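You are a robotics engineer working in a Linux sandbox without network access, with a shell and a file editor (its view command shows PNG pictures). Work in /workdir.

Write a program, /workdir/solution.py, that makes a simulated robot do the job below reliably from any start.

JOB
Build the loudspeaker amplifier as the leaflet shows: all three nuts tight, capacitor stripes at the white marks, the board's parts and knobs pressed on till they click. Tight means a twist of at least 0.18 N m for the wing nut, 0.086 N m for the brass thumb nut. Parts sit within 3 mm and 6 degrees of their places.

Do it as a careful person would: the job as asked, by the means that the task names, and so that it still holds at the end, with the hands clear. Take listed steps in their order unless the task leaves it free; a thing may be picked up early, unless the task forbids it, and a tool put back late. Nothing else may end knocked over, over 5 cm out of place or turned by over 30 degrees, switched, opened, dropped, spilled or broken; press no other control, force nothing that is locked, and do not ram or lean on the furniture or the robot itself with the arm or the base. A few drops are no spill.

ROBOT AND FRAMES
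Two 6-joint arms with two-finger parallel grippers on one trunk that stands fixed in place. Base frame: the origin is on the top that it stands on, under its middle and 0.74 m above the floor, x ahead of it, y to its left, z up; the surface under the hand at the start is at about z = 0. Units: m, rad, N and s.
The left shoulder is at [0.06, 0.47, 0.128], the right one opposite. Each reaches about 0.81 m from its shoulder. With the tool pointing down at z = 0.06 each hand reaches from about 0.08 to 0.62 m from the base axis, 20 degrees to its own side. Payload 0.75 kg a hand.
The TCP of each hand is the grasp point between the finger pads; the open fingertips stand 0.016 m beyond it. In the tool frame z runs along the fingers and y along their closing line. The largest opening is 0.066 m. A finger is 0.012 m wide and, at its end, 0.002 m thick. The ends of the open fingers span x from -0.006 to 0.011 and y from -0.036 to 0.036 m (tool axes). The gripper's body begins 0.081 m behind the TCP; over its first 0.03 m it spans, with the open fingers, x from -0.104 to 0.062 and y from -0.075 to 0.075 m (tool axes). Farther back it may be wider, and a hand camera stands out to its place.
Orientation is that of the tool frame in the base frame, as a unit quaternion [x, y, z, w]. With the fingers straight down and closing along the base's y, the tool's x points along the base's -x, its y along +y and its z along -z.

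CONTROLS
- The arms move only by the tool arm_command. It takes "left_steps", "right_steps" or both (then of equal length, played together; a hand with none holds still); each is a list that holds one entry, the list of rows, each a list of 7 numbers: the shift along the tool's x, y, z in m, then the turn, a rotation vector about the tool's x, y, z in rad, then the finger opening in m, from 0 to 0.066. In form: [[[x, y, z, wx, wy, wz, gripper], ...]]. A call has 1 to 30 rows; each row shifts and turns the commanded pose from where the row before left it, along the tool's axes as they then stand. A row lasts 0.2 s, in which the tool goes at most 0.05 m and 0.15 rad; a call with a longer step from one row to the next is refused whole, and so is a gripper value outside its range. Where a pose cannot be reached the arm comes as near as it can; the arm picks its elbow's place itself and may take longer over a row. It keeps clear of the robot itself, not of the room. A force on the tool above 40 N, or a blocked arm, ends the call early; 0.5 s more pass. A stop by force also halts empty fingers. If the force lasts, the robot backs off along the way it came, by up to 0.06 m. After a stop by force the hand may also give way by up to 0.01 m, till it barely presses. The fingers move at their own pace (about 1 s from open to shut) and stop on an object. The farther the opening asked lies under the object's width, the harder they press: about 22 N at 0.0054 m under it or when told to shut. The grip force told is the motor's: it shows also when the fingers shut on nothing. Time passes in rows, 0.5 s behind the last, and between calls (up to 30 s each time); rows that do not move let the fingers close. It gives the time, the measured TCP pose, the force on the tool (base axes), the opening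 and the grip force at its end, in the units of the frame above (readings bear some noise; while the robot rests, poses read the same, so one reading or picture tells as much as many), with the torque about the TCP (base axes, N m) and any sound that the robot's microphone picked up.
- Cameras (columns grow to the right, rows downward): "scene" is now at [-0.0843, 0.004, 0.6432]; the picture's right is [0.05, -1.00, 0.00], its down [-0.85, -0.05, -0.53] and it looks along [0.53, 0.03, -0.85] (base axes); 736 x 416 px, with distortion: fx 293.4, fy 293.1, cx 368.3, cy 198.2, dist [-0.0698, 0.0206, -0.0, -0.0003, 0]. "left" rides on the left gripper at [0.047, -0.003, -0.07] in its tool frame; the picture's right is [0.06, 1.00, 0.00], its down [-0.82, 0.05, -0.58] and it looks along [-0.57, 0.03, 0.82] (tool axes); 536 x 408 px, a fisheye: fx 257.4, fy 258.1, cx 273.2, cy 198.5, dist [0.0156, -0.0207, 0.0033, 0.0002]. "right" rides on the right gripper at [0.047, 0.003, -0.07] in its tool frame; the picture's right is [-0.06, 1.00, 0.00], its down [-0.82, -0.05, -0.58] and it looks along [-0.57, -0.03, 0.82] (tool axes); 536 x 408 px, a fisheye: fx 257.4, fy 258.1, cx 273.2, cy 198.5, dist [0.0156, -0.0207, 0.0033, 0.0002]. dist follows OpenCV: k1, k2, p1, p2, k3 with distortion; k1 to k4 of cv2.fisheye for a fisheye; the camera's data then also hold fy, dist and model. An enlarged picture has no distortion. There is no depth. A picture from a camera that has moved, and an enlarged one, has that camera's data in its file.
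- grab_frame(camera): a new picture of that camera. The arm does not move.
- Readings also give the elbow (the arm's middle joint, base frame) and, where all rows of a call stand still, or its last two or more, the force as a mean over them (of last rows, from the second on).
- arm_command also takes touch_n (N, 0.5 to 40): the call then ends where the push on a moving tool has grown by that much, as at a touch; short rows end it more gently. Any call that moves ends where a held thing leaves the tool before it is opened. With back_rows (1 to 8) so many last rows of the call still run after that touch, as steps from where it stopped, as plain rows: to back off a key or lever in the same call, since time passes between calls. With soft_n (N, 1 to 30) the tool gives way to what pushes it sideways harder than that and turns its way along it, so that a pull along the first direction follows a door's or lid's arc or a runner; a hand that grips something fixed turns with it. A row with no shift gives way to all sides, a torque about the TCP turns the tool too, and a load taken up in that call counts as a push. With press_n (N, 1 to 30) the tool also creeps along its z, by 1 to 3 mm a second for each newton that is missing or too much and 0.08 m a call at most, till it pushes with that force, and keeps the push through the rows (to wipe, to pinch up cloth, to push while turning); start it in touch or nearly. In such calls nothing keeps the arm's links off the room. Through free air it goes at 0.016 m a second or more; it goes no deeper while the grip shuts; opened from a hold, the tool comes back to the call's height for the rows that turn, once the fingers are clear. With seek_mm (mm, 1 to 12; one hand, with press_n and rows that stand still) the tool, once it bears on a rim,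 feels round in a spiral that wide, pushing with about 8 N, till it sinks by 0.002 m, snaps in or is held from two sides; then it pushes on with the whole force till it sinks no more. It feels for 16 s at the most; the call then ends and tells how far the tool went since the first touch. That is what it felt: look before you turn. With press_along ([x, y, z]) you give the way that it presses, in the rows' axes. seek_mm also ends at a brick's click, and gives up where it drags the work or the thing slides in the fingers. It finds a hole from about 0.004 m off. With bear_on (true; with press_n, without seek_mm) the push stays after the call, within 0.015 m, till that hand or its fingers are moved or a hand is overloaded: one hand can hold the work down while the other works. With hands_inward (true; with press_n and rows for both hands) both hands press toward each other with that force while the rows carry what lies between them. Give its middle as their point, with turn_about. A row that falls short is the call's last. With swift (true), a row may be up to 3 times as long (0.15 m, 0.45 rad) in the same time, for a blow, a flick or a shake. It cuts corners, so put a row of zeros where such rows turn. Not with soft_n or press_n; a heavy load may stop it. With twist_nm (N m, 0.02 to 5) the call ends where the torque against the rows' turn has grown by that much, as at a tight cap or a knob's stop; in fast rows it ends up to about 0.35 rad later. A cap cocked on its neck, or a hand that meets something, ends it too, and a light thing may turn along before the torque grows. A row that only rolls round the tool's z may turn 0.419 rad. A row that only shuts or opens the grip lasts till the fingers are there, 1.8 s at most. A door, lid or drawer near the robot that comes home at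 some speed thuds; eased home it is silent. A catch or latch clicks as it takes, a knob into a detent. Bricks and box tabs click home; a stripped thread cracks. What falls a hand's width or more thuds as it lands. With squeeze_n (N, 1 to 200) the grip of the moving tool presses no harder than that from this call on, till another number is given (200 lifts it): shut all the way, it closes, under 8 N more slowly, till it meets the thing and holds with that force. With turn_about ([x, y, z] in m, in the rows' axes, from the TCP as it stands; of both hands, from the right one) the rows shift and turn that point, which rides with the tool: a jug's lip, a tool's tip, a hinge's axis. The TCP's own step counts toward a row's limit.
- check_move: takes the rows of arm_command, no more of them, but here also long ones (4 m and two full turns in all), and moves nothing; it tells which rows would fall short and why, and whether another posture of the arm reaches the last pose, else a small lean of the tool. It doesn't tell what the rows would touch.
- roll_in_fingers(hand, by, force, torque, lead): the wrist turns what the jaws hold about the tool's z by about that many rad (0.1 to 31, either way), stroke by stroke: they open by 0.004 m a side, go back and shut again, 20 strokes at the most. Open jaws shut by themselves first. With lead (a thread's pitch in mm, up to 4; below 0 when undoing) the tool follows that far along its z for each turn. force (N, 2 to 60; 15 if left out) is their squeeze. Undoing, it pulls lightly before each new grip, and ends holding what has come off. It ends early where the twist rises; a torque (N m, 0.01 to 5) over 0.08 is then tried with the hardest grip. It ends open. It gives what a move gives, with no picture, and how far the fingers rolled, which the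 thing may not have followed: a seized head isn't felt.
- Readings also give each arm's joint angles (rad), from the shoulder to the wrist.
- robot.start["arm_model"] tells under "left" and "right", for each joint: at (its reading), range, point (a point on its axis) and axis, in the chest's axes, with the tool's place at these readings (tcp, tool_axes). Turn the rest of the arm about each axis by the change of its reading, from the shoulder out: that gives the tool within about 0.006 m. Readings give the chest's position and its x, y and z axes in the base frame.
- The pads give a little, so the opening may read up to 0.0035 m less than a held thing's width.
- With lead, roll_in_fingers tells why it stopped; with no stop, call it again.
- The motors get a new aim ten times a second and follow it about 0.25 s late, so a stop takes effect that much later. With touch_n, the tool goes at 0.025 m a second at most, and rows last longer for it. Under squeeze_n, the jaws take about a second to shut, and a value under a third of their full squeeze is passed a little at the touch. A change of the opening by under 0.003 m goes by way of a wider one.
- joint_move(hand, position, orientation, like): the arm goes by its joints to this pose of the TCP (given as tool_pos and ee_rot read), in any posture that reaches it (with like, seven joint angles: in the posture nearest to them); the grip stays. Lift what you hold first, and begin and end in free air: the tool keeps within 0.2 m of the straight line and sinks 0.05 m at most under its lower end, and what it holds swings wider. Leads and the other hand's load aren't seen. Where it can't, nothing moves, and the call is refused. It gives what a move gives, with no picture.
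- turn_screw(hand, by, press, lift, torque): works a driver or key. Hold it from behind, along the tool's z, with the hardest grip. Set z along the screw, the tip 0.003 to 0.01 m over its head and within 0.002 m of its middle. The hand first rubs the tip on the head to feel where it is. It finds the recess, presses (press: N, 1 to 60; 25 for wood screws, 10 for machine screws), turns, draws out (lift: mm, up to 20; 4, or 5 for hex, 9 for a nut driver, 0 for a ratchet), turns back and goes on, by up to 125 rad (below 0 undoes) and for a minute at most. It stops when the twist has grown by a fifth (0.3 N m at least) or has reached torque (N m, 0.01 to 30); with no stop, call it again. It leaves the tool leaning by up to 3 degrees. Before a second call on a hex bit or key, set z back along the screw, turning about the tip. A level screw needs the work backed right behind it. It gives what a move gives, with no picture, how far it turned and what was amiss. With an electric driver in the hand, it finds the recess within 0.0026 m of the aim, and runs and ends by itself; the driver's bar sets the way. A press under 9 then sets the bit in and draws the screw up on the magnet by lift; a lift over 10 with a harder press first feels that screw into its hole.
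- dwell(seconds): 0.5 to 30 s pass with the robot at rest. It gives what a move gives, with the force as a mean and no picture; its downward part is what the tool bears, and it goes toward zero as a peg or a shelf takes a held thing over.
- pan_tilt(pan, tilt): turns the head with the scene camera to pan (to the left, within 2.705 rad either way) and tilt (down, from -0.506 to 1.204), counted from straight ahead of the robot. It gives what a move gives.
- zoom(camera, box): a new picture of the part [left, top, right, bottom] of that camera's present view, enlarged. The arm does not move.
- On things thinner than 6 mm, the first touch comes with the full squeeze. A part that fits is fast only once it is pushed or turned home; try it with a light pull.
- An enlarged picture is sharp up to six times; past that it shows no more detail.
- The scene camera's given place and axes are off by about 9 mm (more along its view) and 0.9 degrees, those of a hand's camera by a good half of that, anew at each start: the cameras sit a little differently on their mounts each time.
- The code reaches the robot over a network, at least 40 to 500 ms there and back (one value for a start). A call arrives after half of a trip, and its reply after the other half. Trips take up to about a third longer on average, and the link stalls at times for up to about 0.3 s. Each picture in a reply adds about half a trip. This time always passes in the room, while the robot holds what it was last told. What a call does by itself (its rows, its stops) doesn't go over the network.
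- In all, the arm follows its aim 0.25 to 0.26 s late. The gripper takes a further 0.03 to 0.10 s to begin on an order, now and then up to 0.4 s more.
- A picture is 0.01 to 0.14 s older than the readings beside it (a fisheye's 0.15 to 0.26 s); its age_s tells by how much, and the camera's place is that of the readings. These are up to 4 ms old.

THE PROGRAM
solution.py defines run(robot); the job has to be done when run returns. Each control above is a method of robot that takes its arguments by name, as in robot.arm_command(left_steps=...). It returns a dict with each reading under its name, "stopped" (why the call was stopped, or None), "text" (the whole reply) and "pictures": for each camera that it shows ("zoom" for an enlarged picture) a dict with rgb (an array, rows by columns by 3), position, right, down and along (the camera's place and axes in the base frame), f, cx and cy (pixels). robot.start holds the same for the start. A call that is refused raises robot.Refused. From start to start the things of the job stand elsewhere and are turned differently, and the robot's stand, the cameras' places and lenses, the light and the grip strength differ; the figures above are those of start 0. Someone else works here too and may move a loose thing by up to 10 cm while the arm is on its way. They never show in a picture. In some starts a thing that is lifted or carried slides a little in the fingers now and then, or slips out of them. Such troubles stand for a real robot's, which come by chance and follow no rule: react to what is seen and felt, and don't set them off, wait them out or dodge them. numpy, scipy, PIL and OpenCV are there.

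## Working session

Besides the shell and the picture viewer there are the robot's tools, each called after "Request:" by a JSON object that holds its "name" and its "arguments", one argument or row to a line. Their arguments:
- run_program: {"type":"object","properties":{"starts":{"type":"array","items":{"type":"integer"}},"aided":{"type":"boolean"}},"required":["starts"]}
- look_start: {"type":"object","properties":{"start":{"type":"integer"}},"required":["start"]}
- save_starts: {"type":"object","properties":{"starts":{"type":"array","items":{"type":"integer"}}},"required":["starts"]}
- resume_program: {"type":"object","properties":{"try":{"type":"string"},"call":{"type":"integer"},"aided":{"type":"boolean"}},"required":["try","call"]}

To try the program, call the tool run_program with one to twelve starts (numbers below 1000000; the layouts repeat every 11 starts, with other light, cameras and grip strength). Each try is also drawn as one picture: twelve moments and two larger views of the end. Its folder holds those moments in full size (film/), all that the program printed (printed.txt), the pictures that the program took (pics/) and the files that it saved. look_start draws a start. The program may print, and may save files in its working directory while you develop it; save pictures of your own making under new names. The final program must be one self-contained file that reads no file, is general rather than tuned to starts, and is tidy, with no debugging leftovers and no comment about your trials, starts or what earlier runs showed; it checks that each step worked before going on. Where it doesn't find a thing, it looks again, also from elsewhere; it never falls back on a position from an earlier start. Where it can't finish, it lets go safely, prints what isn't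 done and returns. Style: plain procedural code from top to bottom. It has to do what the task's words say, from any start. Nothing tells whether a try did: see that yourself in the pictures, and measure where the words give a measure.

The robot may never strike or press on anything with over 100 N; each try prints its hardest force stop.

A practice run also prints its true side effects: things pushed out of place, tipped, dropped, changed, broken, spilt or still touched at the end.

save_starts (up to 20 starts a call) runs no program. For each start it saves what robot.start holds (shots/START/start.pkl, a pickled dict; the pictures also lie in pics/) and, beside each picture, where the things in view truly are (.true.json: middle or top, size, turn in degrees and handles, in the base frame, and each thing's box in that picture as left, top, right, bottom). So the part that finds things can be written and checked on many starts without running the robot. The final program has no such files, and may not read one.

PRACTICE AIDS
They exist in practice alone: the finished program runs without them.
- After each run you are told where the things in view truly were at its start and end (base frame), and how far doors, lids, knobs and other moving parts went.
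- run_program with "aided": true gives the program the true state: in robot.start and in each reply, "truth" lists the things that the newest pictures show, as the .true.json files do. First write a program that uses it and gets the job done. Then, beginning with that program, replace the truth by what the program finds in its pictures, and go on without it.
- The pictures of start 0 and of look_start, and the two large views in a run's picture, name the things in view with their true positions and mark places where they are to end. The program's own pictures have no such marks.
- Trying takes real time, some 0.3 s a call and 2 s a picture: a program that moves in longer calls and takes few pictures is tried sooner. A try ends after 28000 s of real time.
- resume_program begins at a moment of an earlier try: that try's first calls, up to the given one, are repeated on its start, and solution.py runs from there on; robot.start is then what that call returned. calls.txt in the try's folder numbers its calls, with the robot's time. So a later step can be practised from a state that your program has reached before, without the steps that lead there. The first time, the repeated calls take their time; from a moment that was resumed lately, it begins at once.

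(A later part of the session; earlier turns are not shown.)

View /workdir/pics/sp180.png

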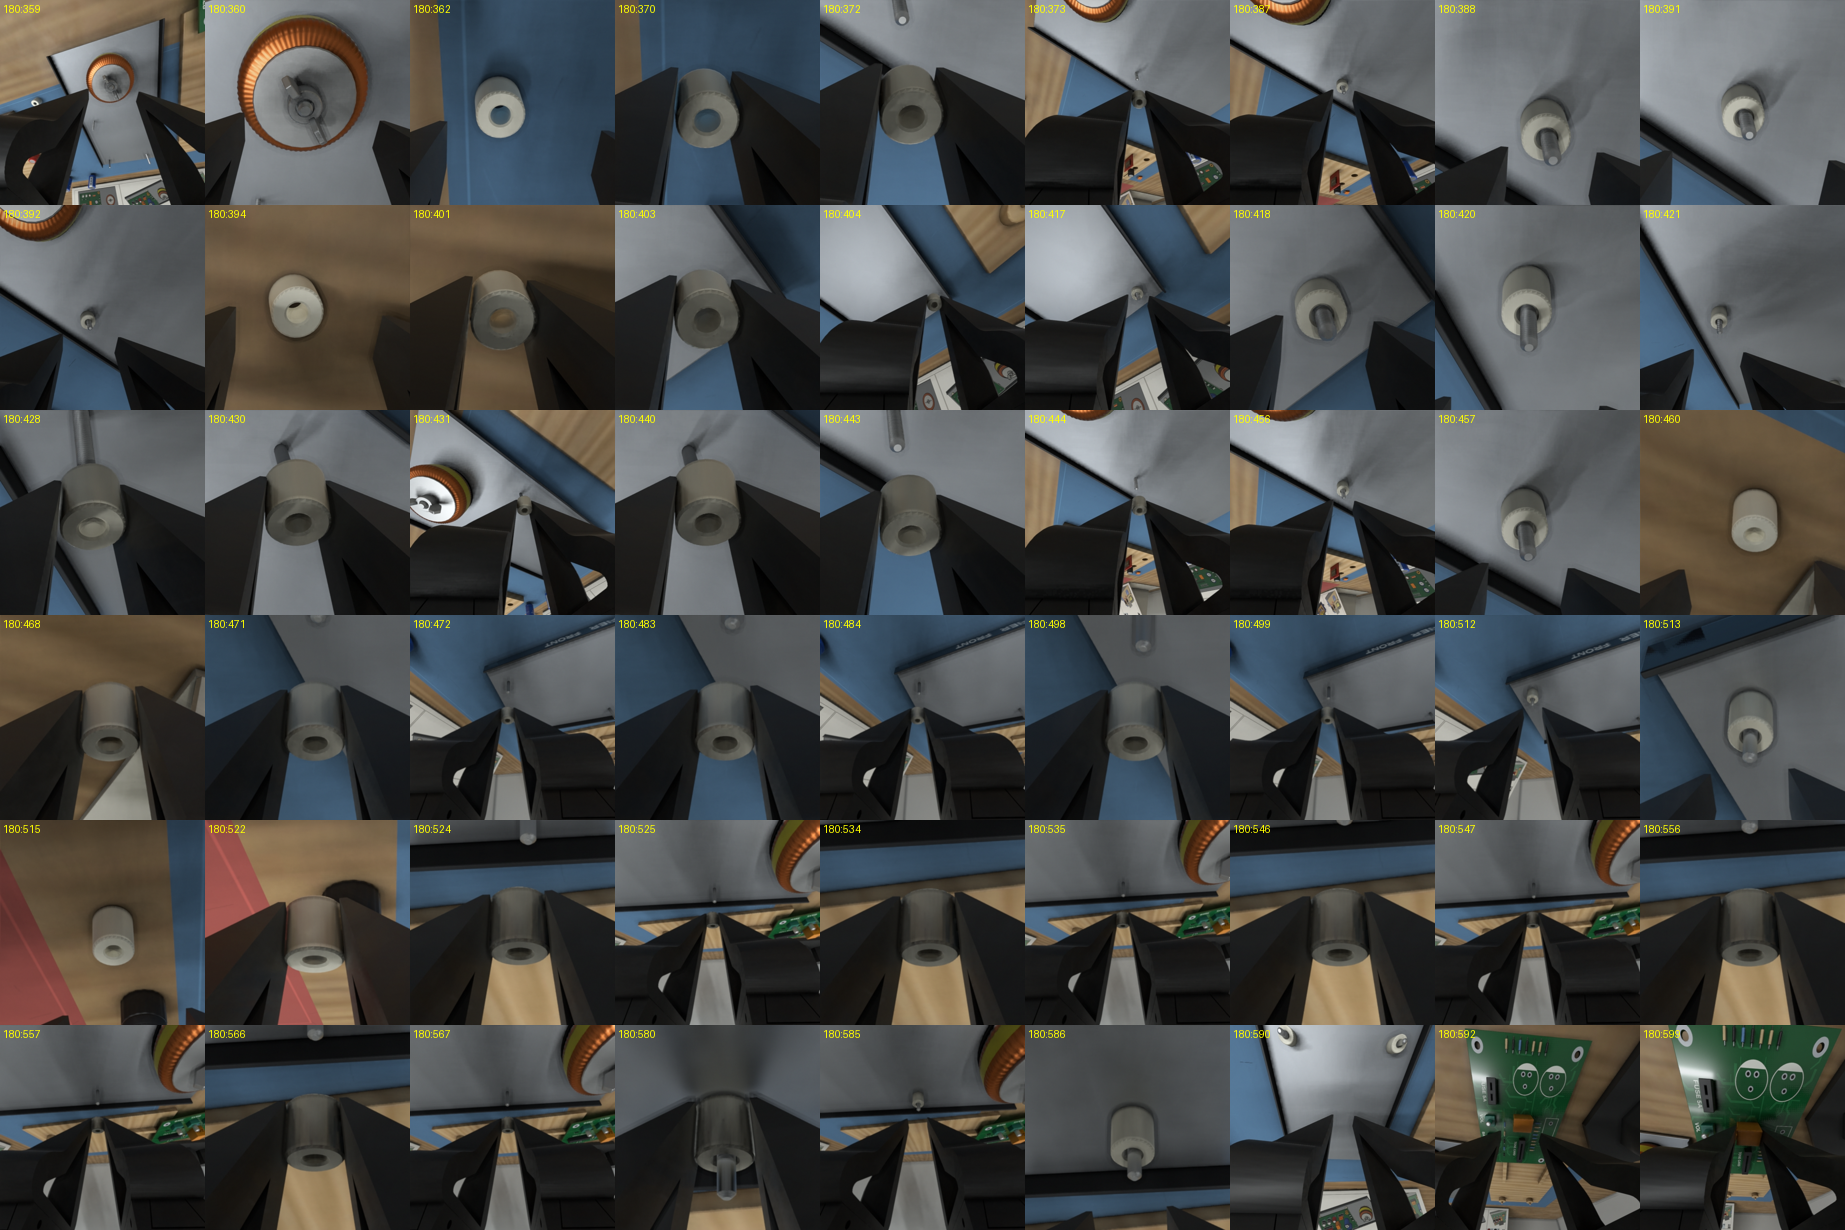

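View /workdir/pics/sp181.png

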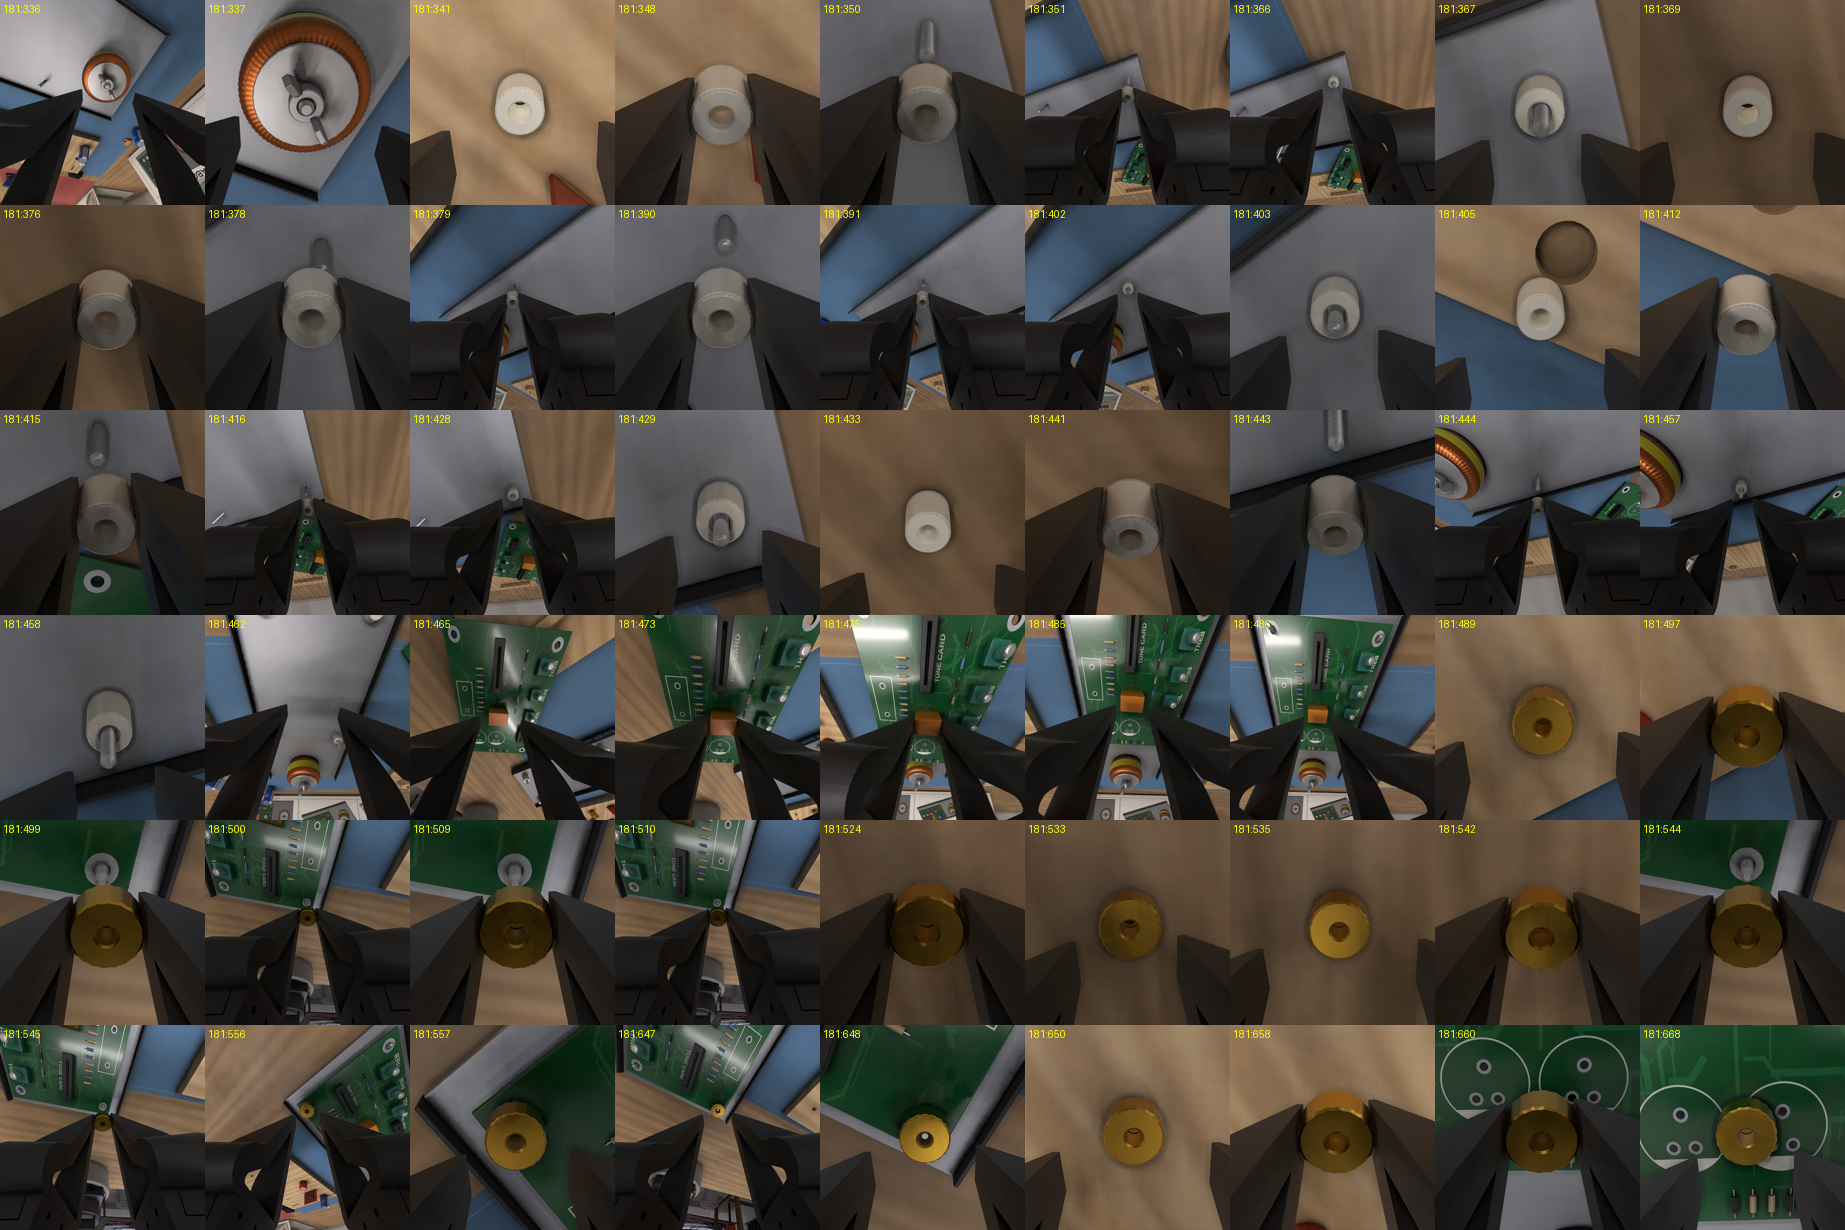

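View /workdir/pics/sp185.png

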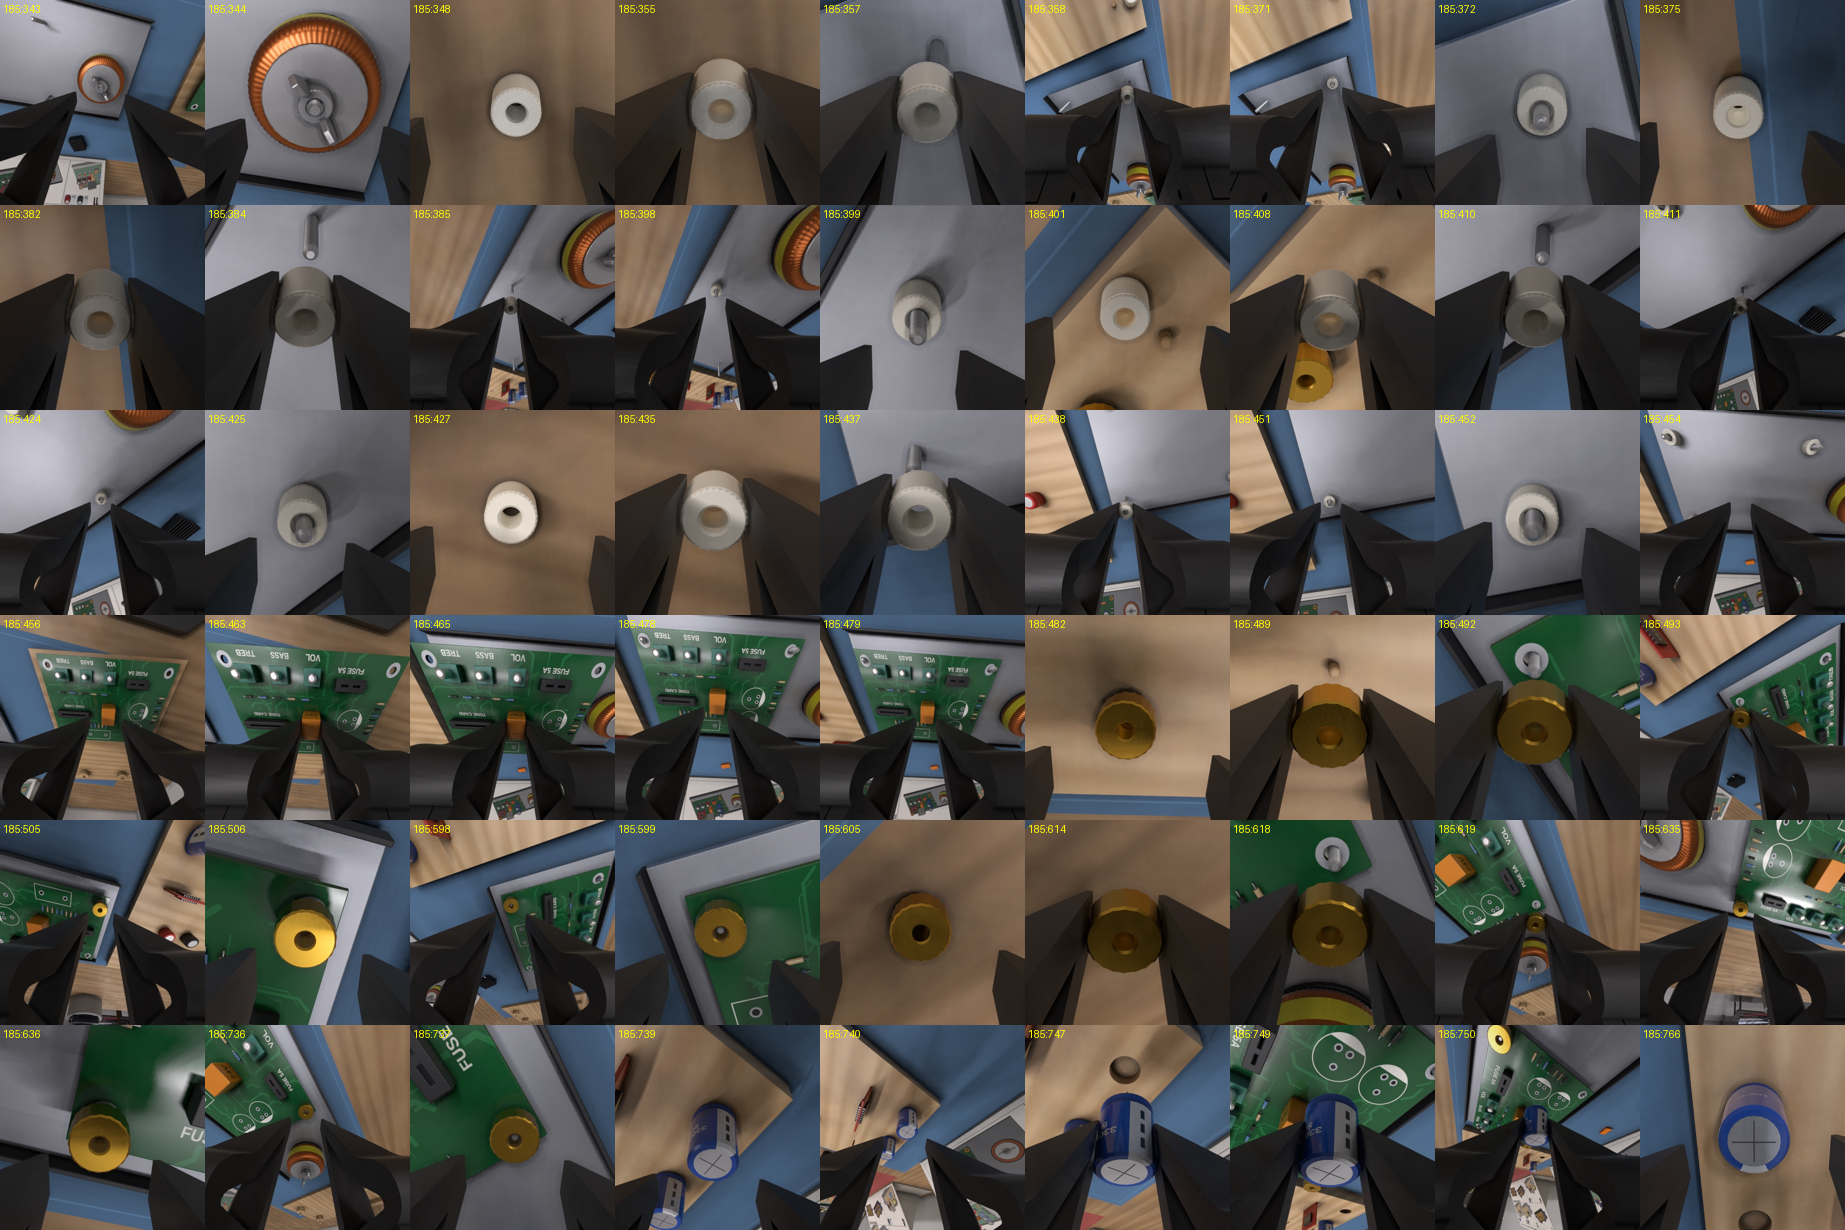

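View /workdir/pics/sp187.png

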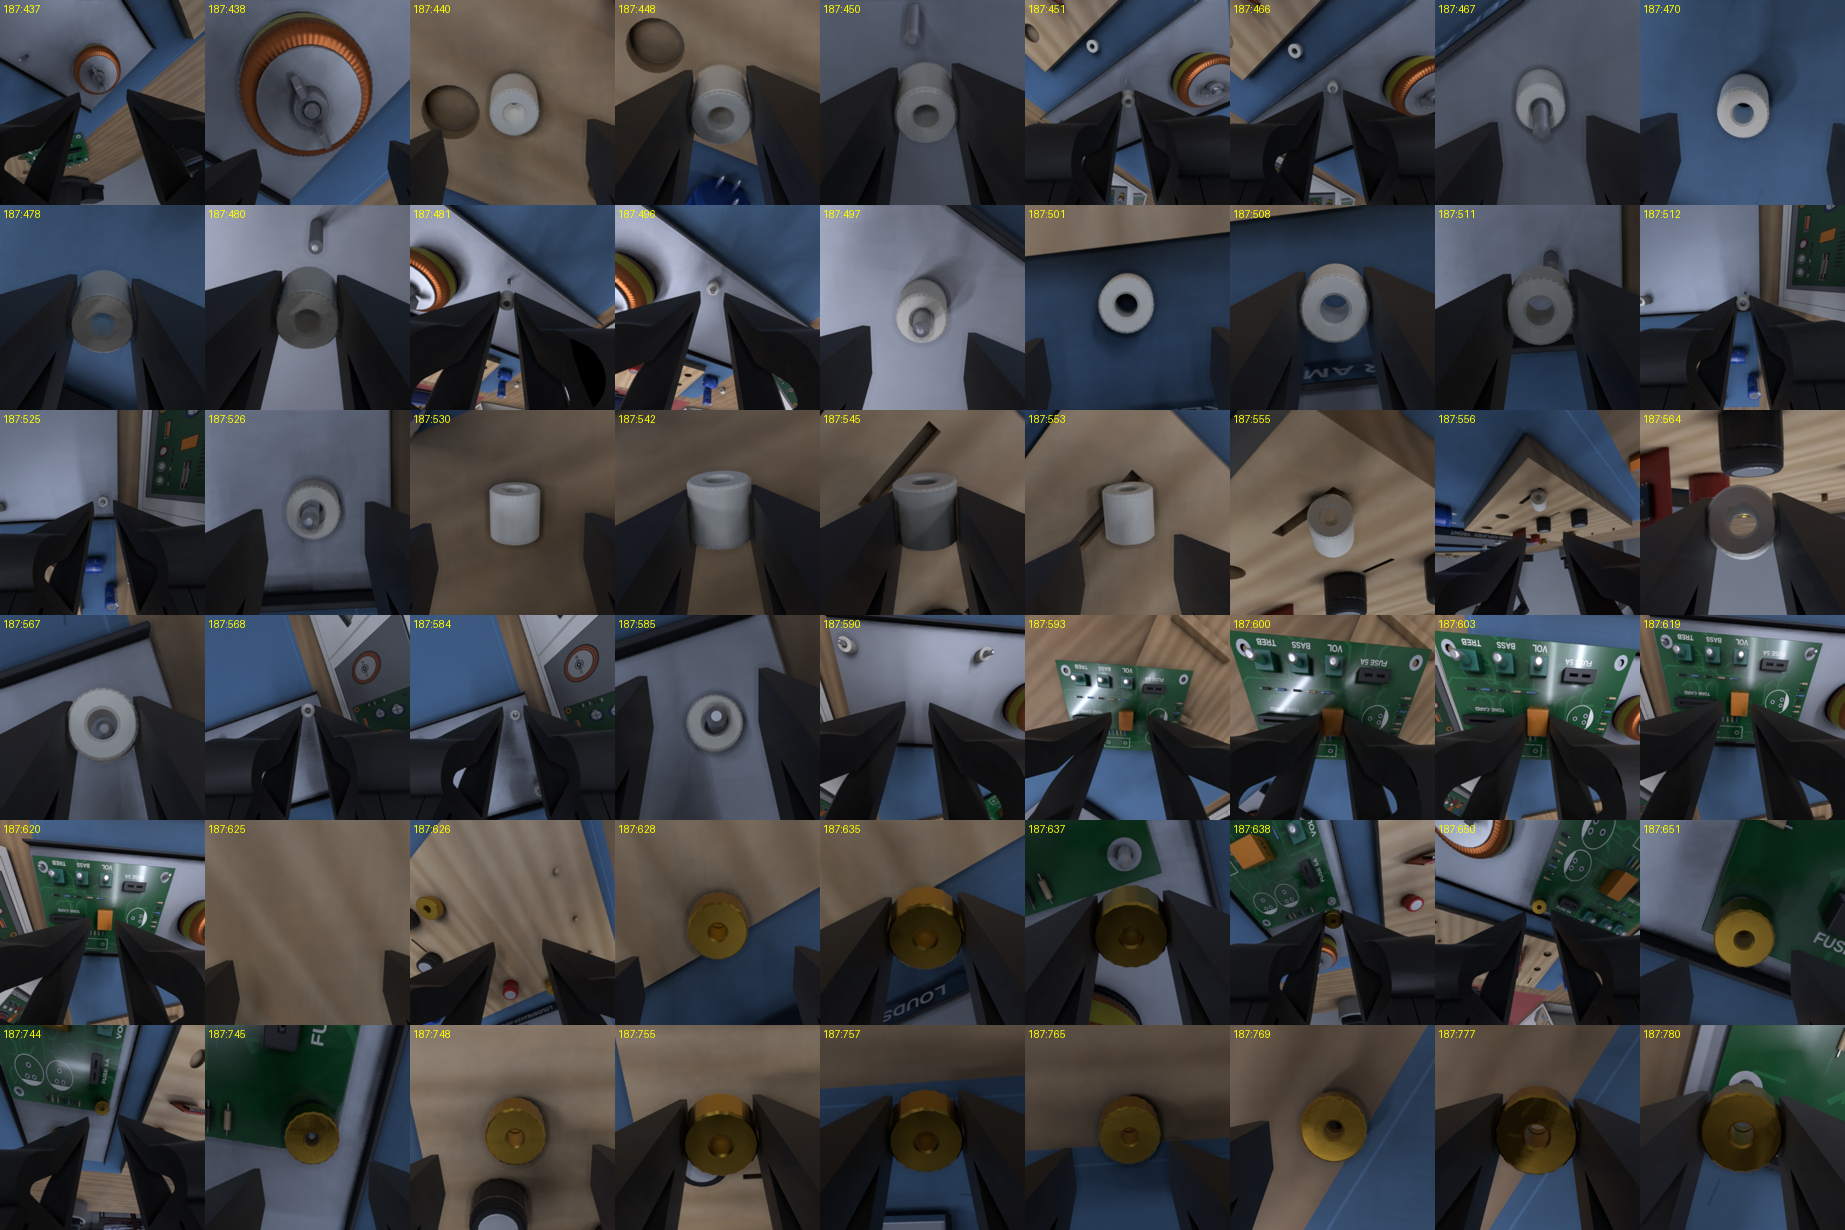

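View /workdir/pics/sp188.png

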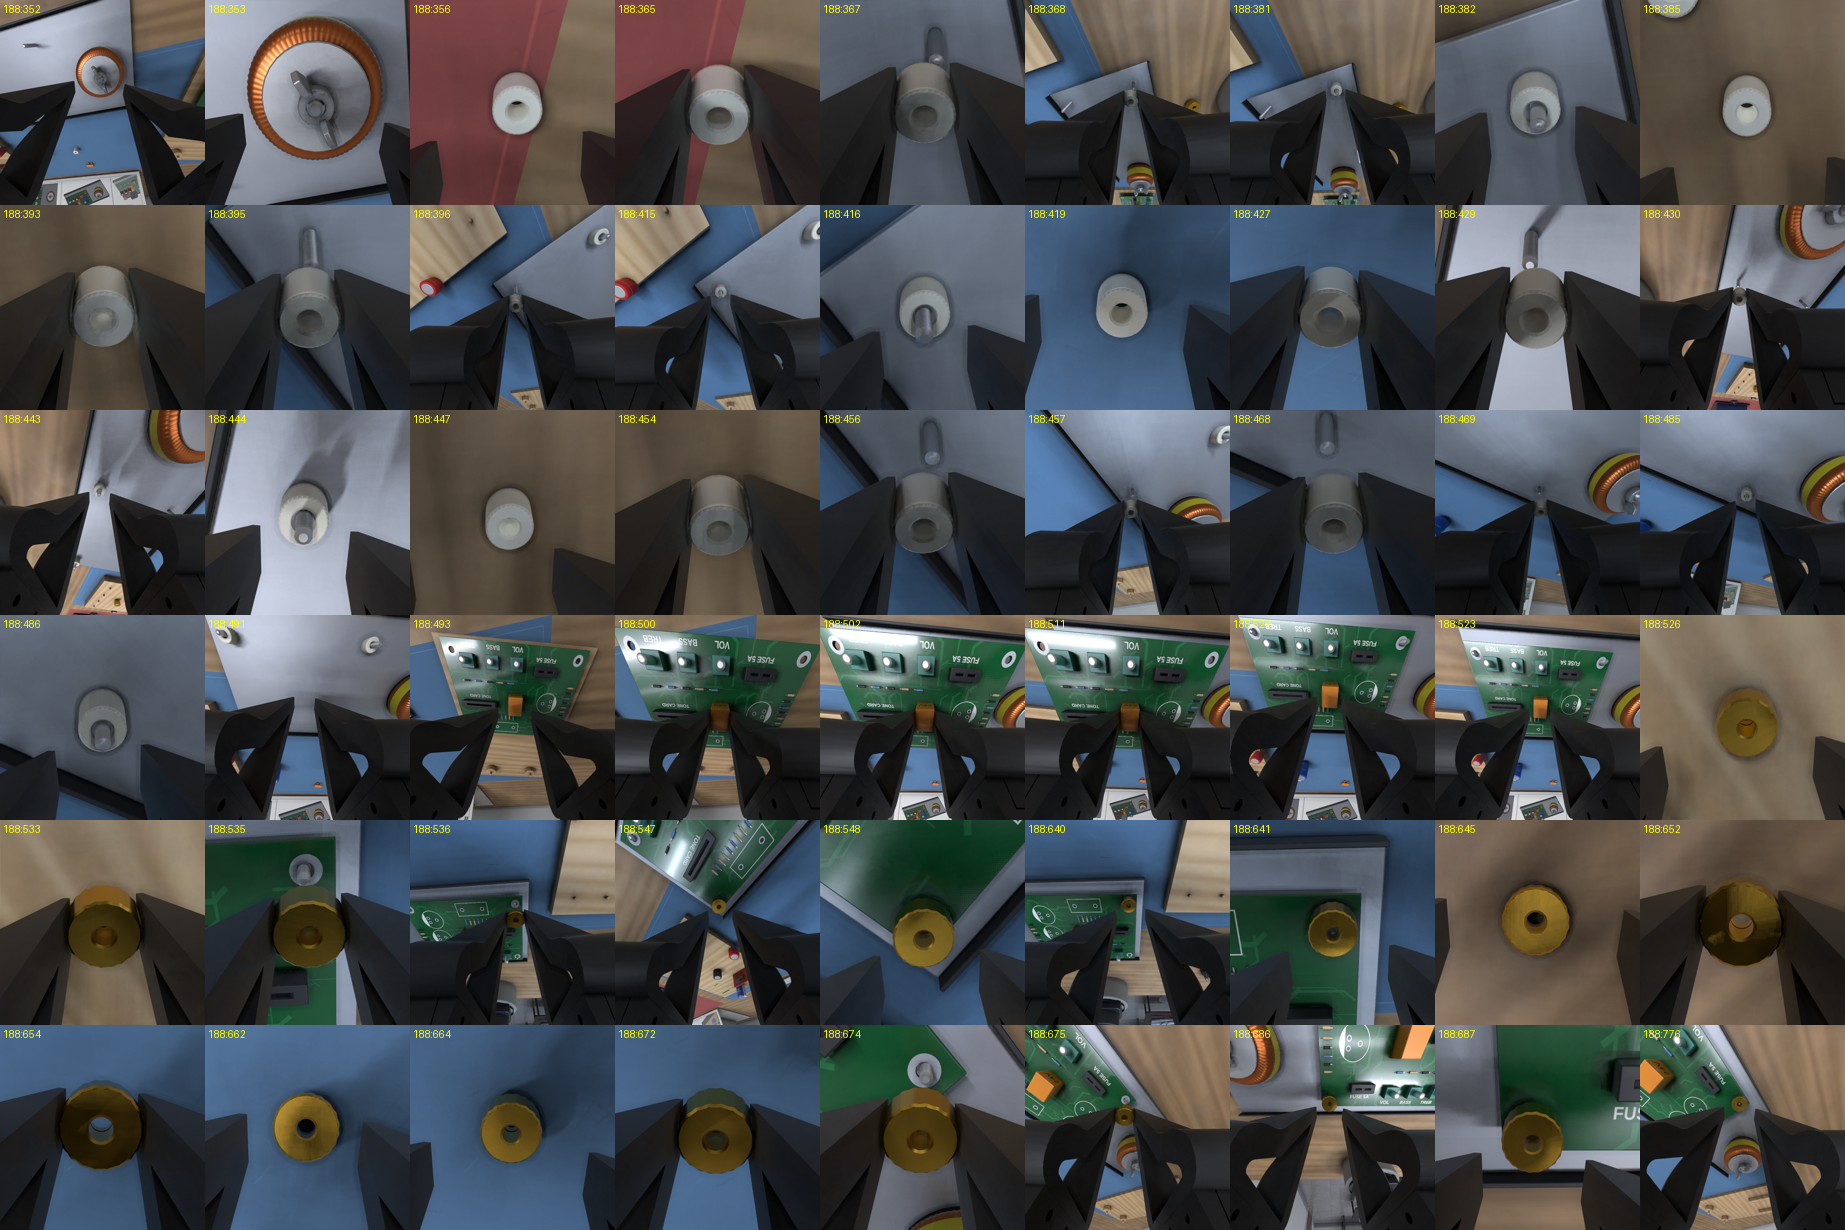

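```bash
cd /workdir && for s in $(seq 177 188); do echo "== $s"; cat runs/027_start$s/printed.txt; tail -1 runs/027_start$s/calls.txt; done; grep -n "^def " solution.py | tr '\n' ';' | cut -c1-9000
```

```text
== 177
The wing nut resists a twist of 0.29 N m.
Trouble with the spacer: the spacer is not where it was
The thumb nut resists a twist of 0.16 N m.
The thumb nut resists a twist of 0.15 N m.
The thumb nut resists a twist of 0.20 N m.
The thumb nut resists a twist of 0.20 N m.
The amplifier is built.
983 1734.5 s zoom
== 178
The wing nut resists a twist of 0.37 N m.
The thumb nut resists a twist of 0.14 N m.
The thumb nut resists a twist of 0.14 N m.
The thumb nut resists a twist of 0.16 N m.
The thumb nut resists a twist of 0.15 N m.
The amplifier is built.
1025 1979.8 s zoom
== 179
The wing nut resists a twist of 0.26 N m.
The thumb nut resists a twist of 0.15 N m.
The thumb nut resists a twist of 0.14 N m.
The thumb nut resists a twist of 0.18 N m.
The thumb nut resists a twist of 0.14 N m.
The amplifier is built.
972 1890.5 s zoom
== 180
The wing nut resists a twist of 0.28 N m.
The thumb nut resists a twist of 0.15 N m.
The thumb nut resists a twist of 0.15 N m.
The thumb nut resists a twist of 0.12 N m.
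The thumb nut resists a twist of 0.17 N m.
The amplifier is built.
1223 2144.1 s zoom
== 181
The wing nut resists a twist of 0.28 N m.
The thumb nut resists a twist of 0.18 N m.
The thumb nut resists a twist of 0.21 N m.
The thumb nut resists a twist of 0.16 N m.
The thumb nut resists a twist of 0.18 N m.
Trouble with the capacitor: the fingers do not get round the capacitor
The amplifier is built.
1060 1873.2 s zoom
== 182
The wing nut resists a twist of 0.28 N m.
The thumb nut resists a twist of 0.14 N m.
The thumb nut resists a twist of 0.13 N m.
The thumb nut resists a twist of 0.16 N m.
The thumb nut resists a twist of 0.13 N m.
The amplifier is built.
1054 2031.6 s zoom
== 183
The wing nut resists a twist of 0.30 N m.
The thumb nut resists a twist of 0.14 N m.
The thumb nut resists a twist of 0.16 N m.
The thumb nut resists a twist of 0.12 N m.
The thumb nut resists a twist of 0.16 N m.
The amplifier is built.
993 1974.7 s zoom
== 184
The wing nut resists a twist of 0.32 N m.
The thumb nut resists a twist of 0.14 N m.
The thumb nut resists a twist of 0.16 N m.
The thumb nut resists a twist of 0.20 N m.
The thumb nut resists a twist of 0.19 N m.
The amplifier is built.
1046 1870.0 s zoom
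== 185
The wing nut resists a twist of 0.34 N m.
The thumb nut resists a twist of 0.14 N m.
The thumb nut resists a twist of 0.15 N m.
The thumb nut resists a twist of 0.11 N m.
The thumb nut resists a twist of 0.24 N m.
The amplifier is built.
960 1698.9 s zoom
== 186
Trouble with the transformer: the transformer is not where it was
The wing nut resists a twist of 0.33 N m.
The thumb nut resists a twist of 0.16 N m.
The thumb nut resists a twist of 0.18 N m.
The thumb nut resists a twist of 0.16 N m.
The thumb nut resists a twist of 0.15 N m.
The amplifier is built.
1111 1950.2 s zoom
== 187
The wing nut resists a twist of 0.31 N m.
The thumb nut resists a twist of 0.16 N m.
The thumb nut resists a twist of 0.20 N m.
The thumb nut resists a twist of 0.15 N m.
The thumb nut resists a twist of 0.20 N m.
The amplifier is built.
1168 2250.8 s zoom
== 188
The wing nut resists a twist of 0.29 N m.
The thumb nut resists a twist of 0.17 N m.
The thumb nut resists a twist of 0.20 N m.
The thumb nut resists a twist of 0.18 N m.
The thumb nut resists a twist of 0.18 N m.
The amplifier is built.
1044 1959.9 s zoom
17:def rotation(vector):;21:def rotation_vector(pose):;25:def frame(turn=None, place=(0, 0, 0)):;33:def shift(x=0.0, y=0.0, z=0.0):;37:def about_x(angle):;42:def about_y(angle):;47:def about_z(angle):;52:def moved(pose, points):;56:def nudged(pose, twist):;61:def twist_between(start, end):;65:def unit(vectors):;69:def heading(pose):;73:def wrapped(angle):;111:def block(paint, bottom, top, radius=0.0):;116:def box(paint, x, y, length, width, low, high, radius=0.0):;121:def rod(paint, x, y, diameter, low, high):;125:def edge_points(corners, radius, pitch):;146:def shape_of(solids, pitch=0.5, edges_above=-999.0):;165:def polar(radius, degrees, z):;169:def ringed_hole(x, y, ring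, hole):;173:def capacitor_solids():;181:def wing_nut_solids():;189:def board_solids():;206:def chassis_solids():;213:def tray_solids(length, width, height):;217:def finger_solids(opening):;287:def pixels(picture, points):;292:def rays_through(picture, spots):;297:def on_level(picture, spots, height):;303:def cast(shape, pose, eye, rays):;324:def cast_all(things, eye, rays):;334:def outline(picture, shape, pose, others=(), step=5.0):;363:def faces(picture, shape, pose, others=()):;374:def to_hsv(picture, rgb):;378:def likeness(hsv, paint):;388:def match_edges(picture, edges, span):;411:def spread(shifts, turns, axes=np.eye(3)):;419:def edge_slopes(picture, point, normal, origin):;427:def unseen(pose):;431:def fit(picture, shape, pose, belief, others=(), spans=(8, 5, 3, 2), expected=None, step=5.0):;464:def facing(picture, point, radius, pixel):;481:def search(picture, shape, poses, reach, others=(), detail=22):;518:def likeliest(picture, shape, poses, others):;540:def fixtures():;544:def things_in_place(but=None):;549:def near(things, point, radius):;553:def pose_of(carrier):;557:def follow_fixture(kind, old, new):;566:def level_at(point):;579:def tray_seats(kind):;583:def turns(kind, count):;588:def rest_poses(kind, level):;602:def pins_show(picture, pose, others):;612:def best_fit(picture, kind, poses, reach, belief, others, tries=3, guesses=()):;632:def examine(picture, kind, spot, others):;655:def ground_under(points, others):;661:def leaning_turns(kind):;672:def examine_leaning(picture, kind, spot, others):;694:def shrunk(picture, factor):;699:def on_open_bench(points):;710:def on_own_side(points):;715:def sight_near(picture, spots, points, reach):;721:def paint_spots(picture, kind, known, lasts):;752:def grown(shape, margin=1.5 * MM):;758:def misses_at(kind, pose):;763:def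 find_kind(picture, kind, hands, point=np.zeros(3), reach=9.0):;787:def top_view(picture):;795:def patches(mask, least):;802:def white_balance(colours, brightness=0.55):;807:def find_fixtures(picture):;849:def level_camera(picture, found):;869:def find_surroundings(picture):;896:def turned(axis, angle):;902:def links(hand, joints):;916:def ideal_joints(hand, pose):;928:def tool_pose(hand, joints=None):;934:def joints_for(hand, pose):;939:def within_limits(hand, joints):;944:def read_pose(reply, hand):;948:def take_readings(reply):;955:def call(control, **arguments):;965:def aim_for(hand, joints, way):;973:def row_between(start, end, opening):;978:def send(hand, rows, **options):;989:def follow(hand, path, rest=0, bearing=False):;1009:def split_rows(rows):;1018:def glide(hand, goal, speed=0.05, rest=0, bearing=False):;1027:def by_wrist(hand, joints, point, miss):;1034:def miss_of(pose, goal, point):;1038:def lower_onto(hand, goal, point, heights, tolerance):;1061:def roll(hand, angle, count, **options):;1066:def press(hand, force, count, **options):;1071:def steer(hand, path, **options):;1079:def set_grip(hand, opening):;1084:def raised(pose, height):;1090:def body_balls():;1097:def finger_balls():;1112:def hand_balls(opening, held=None):;1122:def bulk(thing):;1133:def room(but=None, margin=2.5 * MM):;1145:def gaps(hand, joints, balls, space):;1170:def sweep(hand, corners, pace=0.033):;1187:def is_low(hand):;1193:def route(hand, goal):;1220:def rest_pose(hand):;1225:def travel(hand, pose, rest=1):;1233:def park(hand):;1238:def drive(hand, pose, rest):;1247:def camera_pose(data):;1252:def enlarged(camera, left, top, width, height):;1257:def scene_picture(points):;1279:def hand_picture(hand, points=None, margin=12):;1295:def corners_of(shape, pose, margin=0.0):;1299:def fingers_of(hand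):;1303:def held_by(hand):;1308:def spread_about(point, pose, shifts, turns, axes=np.eye(3)):;1317:def wake(robot):;1328:def find_mount(hand):;1349:def view_poses(hand, area, reach, count):;1373:def bench_view(hand, unsure):;1402:def fit_arm(hand):;1418:def calibrate(hand):;1435:def bench_picture():;1439:def survey():;1458:def loose_things(kind):;1464:def scene_score(picture, thing):;1471:def find_things(picture):;1488:def look_over():;1505:def inspect_board():;1521:def hunt(thing):;1591:def free_seats(kind):;1598:def grasps(kind):;1613:def reach_costs(hand, poses, holds, rise=HOVER, wrist=0.0):;1628:def mind_room(hand, costs, poses, holds, openings, space):;1641:def free_spots(size, space):;1660:def resting_ways(kind):;1671:def is_round(kind):;1675:def spins(kind):;1681:def seat_costs(hand, kind, goals, holds, openings, space):;1693:def plan(thing, holder=None):;1750:def plan_rescue(thing):;1770:def around(hand, point, but=None):;1776:def look_at(hand, thing):;1789:def look_for(hand, thing):;1810:def look_in_hand(hand):;1843:def look_at_seat(hand, carrier, seat):;1861:def look_at_seated(hand, thing):;1875:def turned_like(pose, like):;1881:def spun_like(kind, pose, like):;1890:def grips(hand, width):;1894:def missed(thing):;1900:def sits_as_planned(move):;1911:def take(move):;1942:def height_over(hand, seat):;1946:def bring(move, height):;1952:def sink(hand, seat, level):;1963:def withdraw(hand, opening):;1974:def let_go(hand):;1980:def set_down(move):;1998:def lay_down(hand):;2014:def entry_of(kind, seat):;2020:def offer(hand, seat, entry):;2029:def thread_on(hand, seat, entry, patience=PATIENCE):;2046:def click_on(hand, seat, entry):;2056:def fumble(hand):;2064:def put_on(move):;2088:def twist(hand, reply):;2092:def rolled_to(hand, pose, point, place, angle):;2098:def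 stroke(hand, pose, point, place, start, end, torque=0.1):;2108:def stroke_start(hand, pose, length, thing):;2118:def tighten(hand, kind):;2134:def screw_down(hand, thing, seat, height):;2188:def make_fast(thing):;2208:def rescue(holder, things):;2221:def advance(kind):;2243:def recover(kind):;2264:def unfinished():;2268:def build():;2290:def stand_clear():;2299:def run(robot):;
```

```bash
cd /workdir && grep -n "print(" solution.py; ls src dev
```

```text
2127:            print(f'The {kind} resists a twist of {np.mean(readings[-4:]):.2f} N m.')
2285:            print(f'Trouble with the {kind}: {trouble}')
2308:        print('Stopped:', trouble)
2312:        print('The hands could not be parked:', trouble)
2313:    print('Not done: ' + ', '.join(unfinished()) if unfinished() else 'The amplifier is built.')
dev:
a10.py
a2.py
a3.py
a4.py
a5.py
a6.py
a7.py
a8.py
a9.py
base.py
boardpnp.py
boardref.pkl
boardviews.pkl
c1.py
cal10.pkl
cal_1.pkl
cal_10.pkl
cal_21.pkl
calls.py
calviews.pkl
col.py
dbg.py
drop.py
dy1.py
dy2.py
dy3.py
dy4.py
dyn.pkl
e2.py
e3.py
e4.py
e5.py
e6.py
e7.py
f1.py
f2.py
f3.py
fake.py
fd.py
fib.py
fs1.py
fu.py
fv.py
g1.py
g2.py
ih.py
ih2.py
ih3.py
ih4.py
ih5.py
ih6.py
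k1.py
k2.py
k3.py
lab.py
lag.py
lk.py
lk2.py
lk3.py
lk4.py
ln1.py
load.py
m1.py
m10.py
m2.py
m3.py
m4.py
m5.py
m6.py
m7.py
m8.py
m9.py
mem.py
mont.py
mounts.pkl
n.sh
of1.py
par.sh
pk.py
r1.py
r2.py
r3.py
r4.py
r5.py
r6.py
r7.py
res.sh
s1.py
s10.py
s1b.py
s2.py
s3.py
s4.py
s5.py
s6.py
s7.py
s8.py
s9.py
sc1.py
scenecal.pkl
scenecal2.pkl
sd1.py
sd2.py
sd3.py
sd4.py
se1.py
se2.py
seq.sh
sp.py
st1.py
strip.py
sub.py
t1.py
t2.py
t3.py
t4.py
t5.py
tab.py
things.pkl
u1.py
u2.py
u3.py
u4.py
u5.py
v1.py
v2.py
w1.py
w10.py
w2.py
w3.py
w4.py
w5.py
w6.py
w7.py
w8.py
w9.py
world_22.pkl
world_23.pkl
world_24.pkl
world_25.pkl
world_26.pkl
world_27.pkl
world_28.pkl
world_29.pkl
world_30.pkl
world_31.pkl
world_32.pkl
worlds.pkl
xp.py

src:
a_geometry.py
b_shapes.py
c_parts.py
d_vision.py
e_survey.py
f_arms.py
g_clearance.py
h_sight.py
i_plan.py
j_skills.py
k_job.py
```

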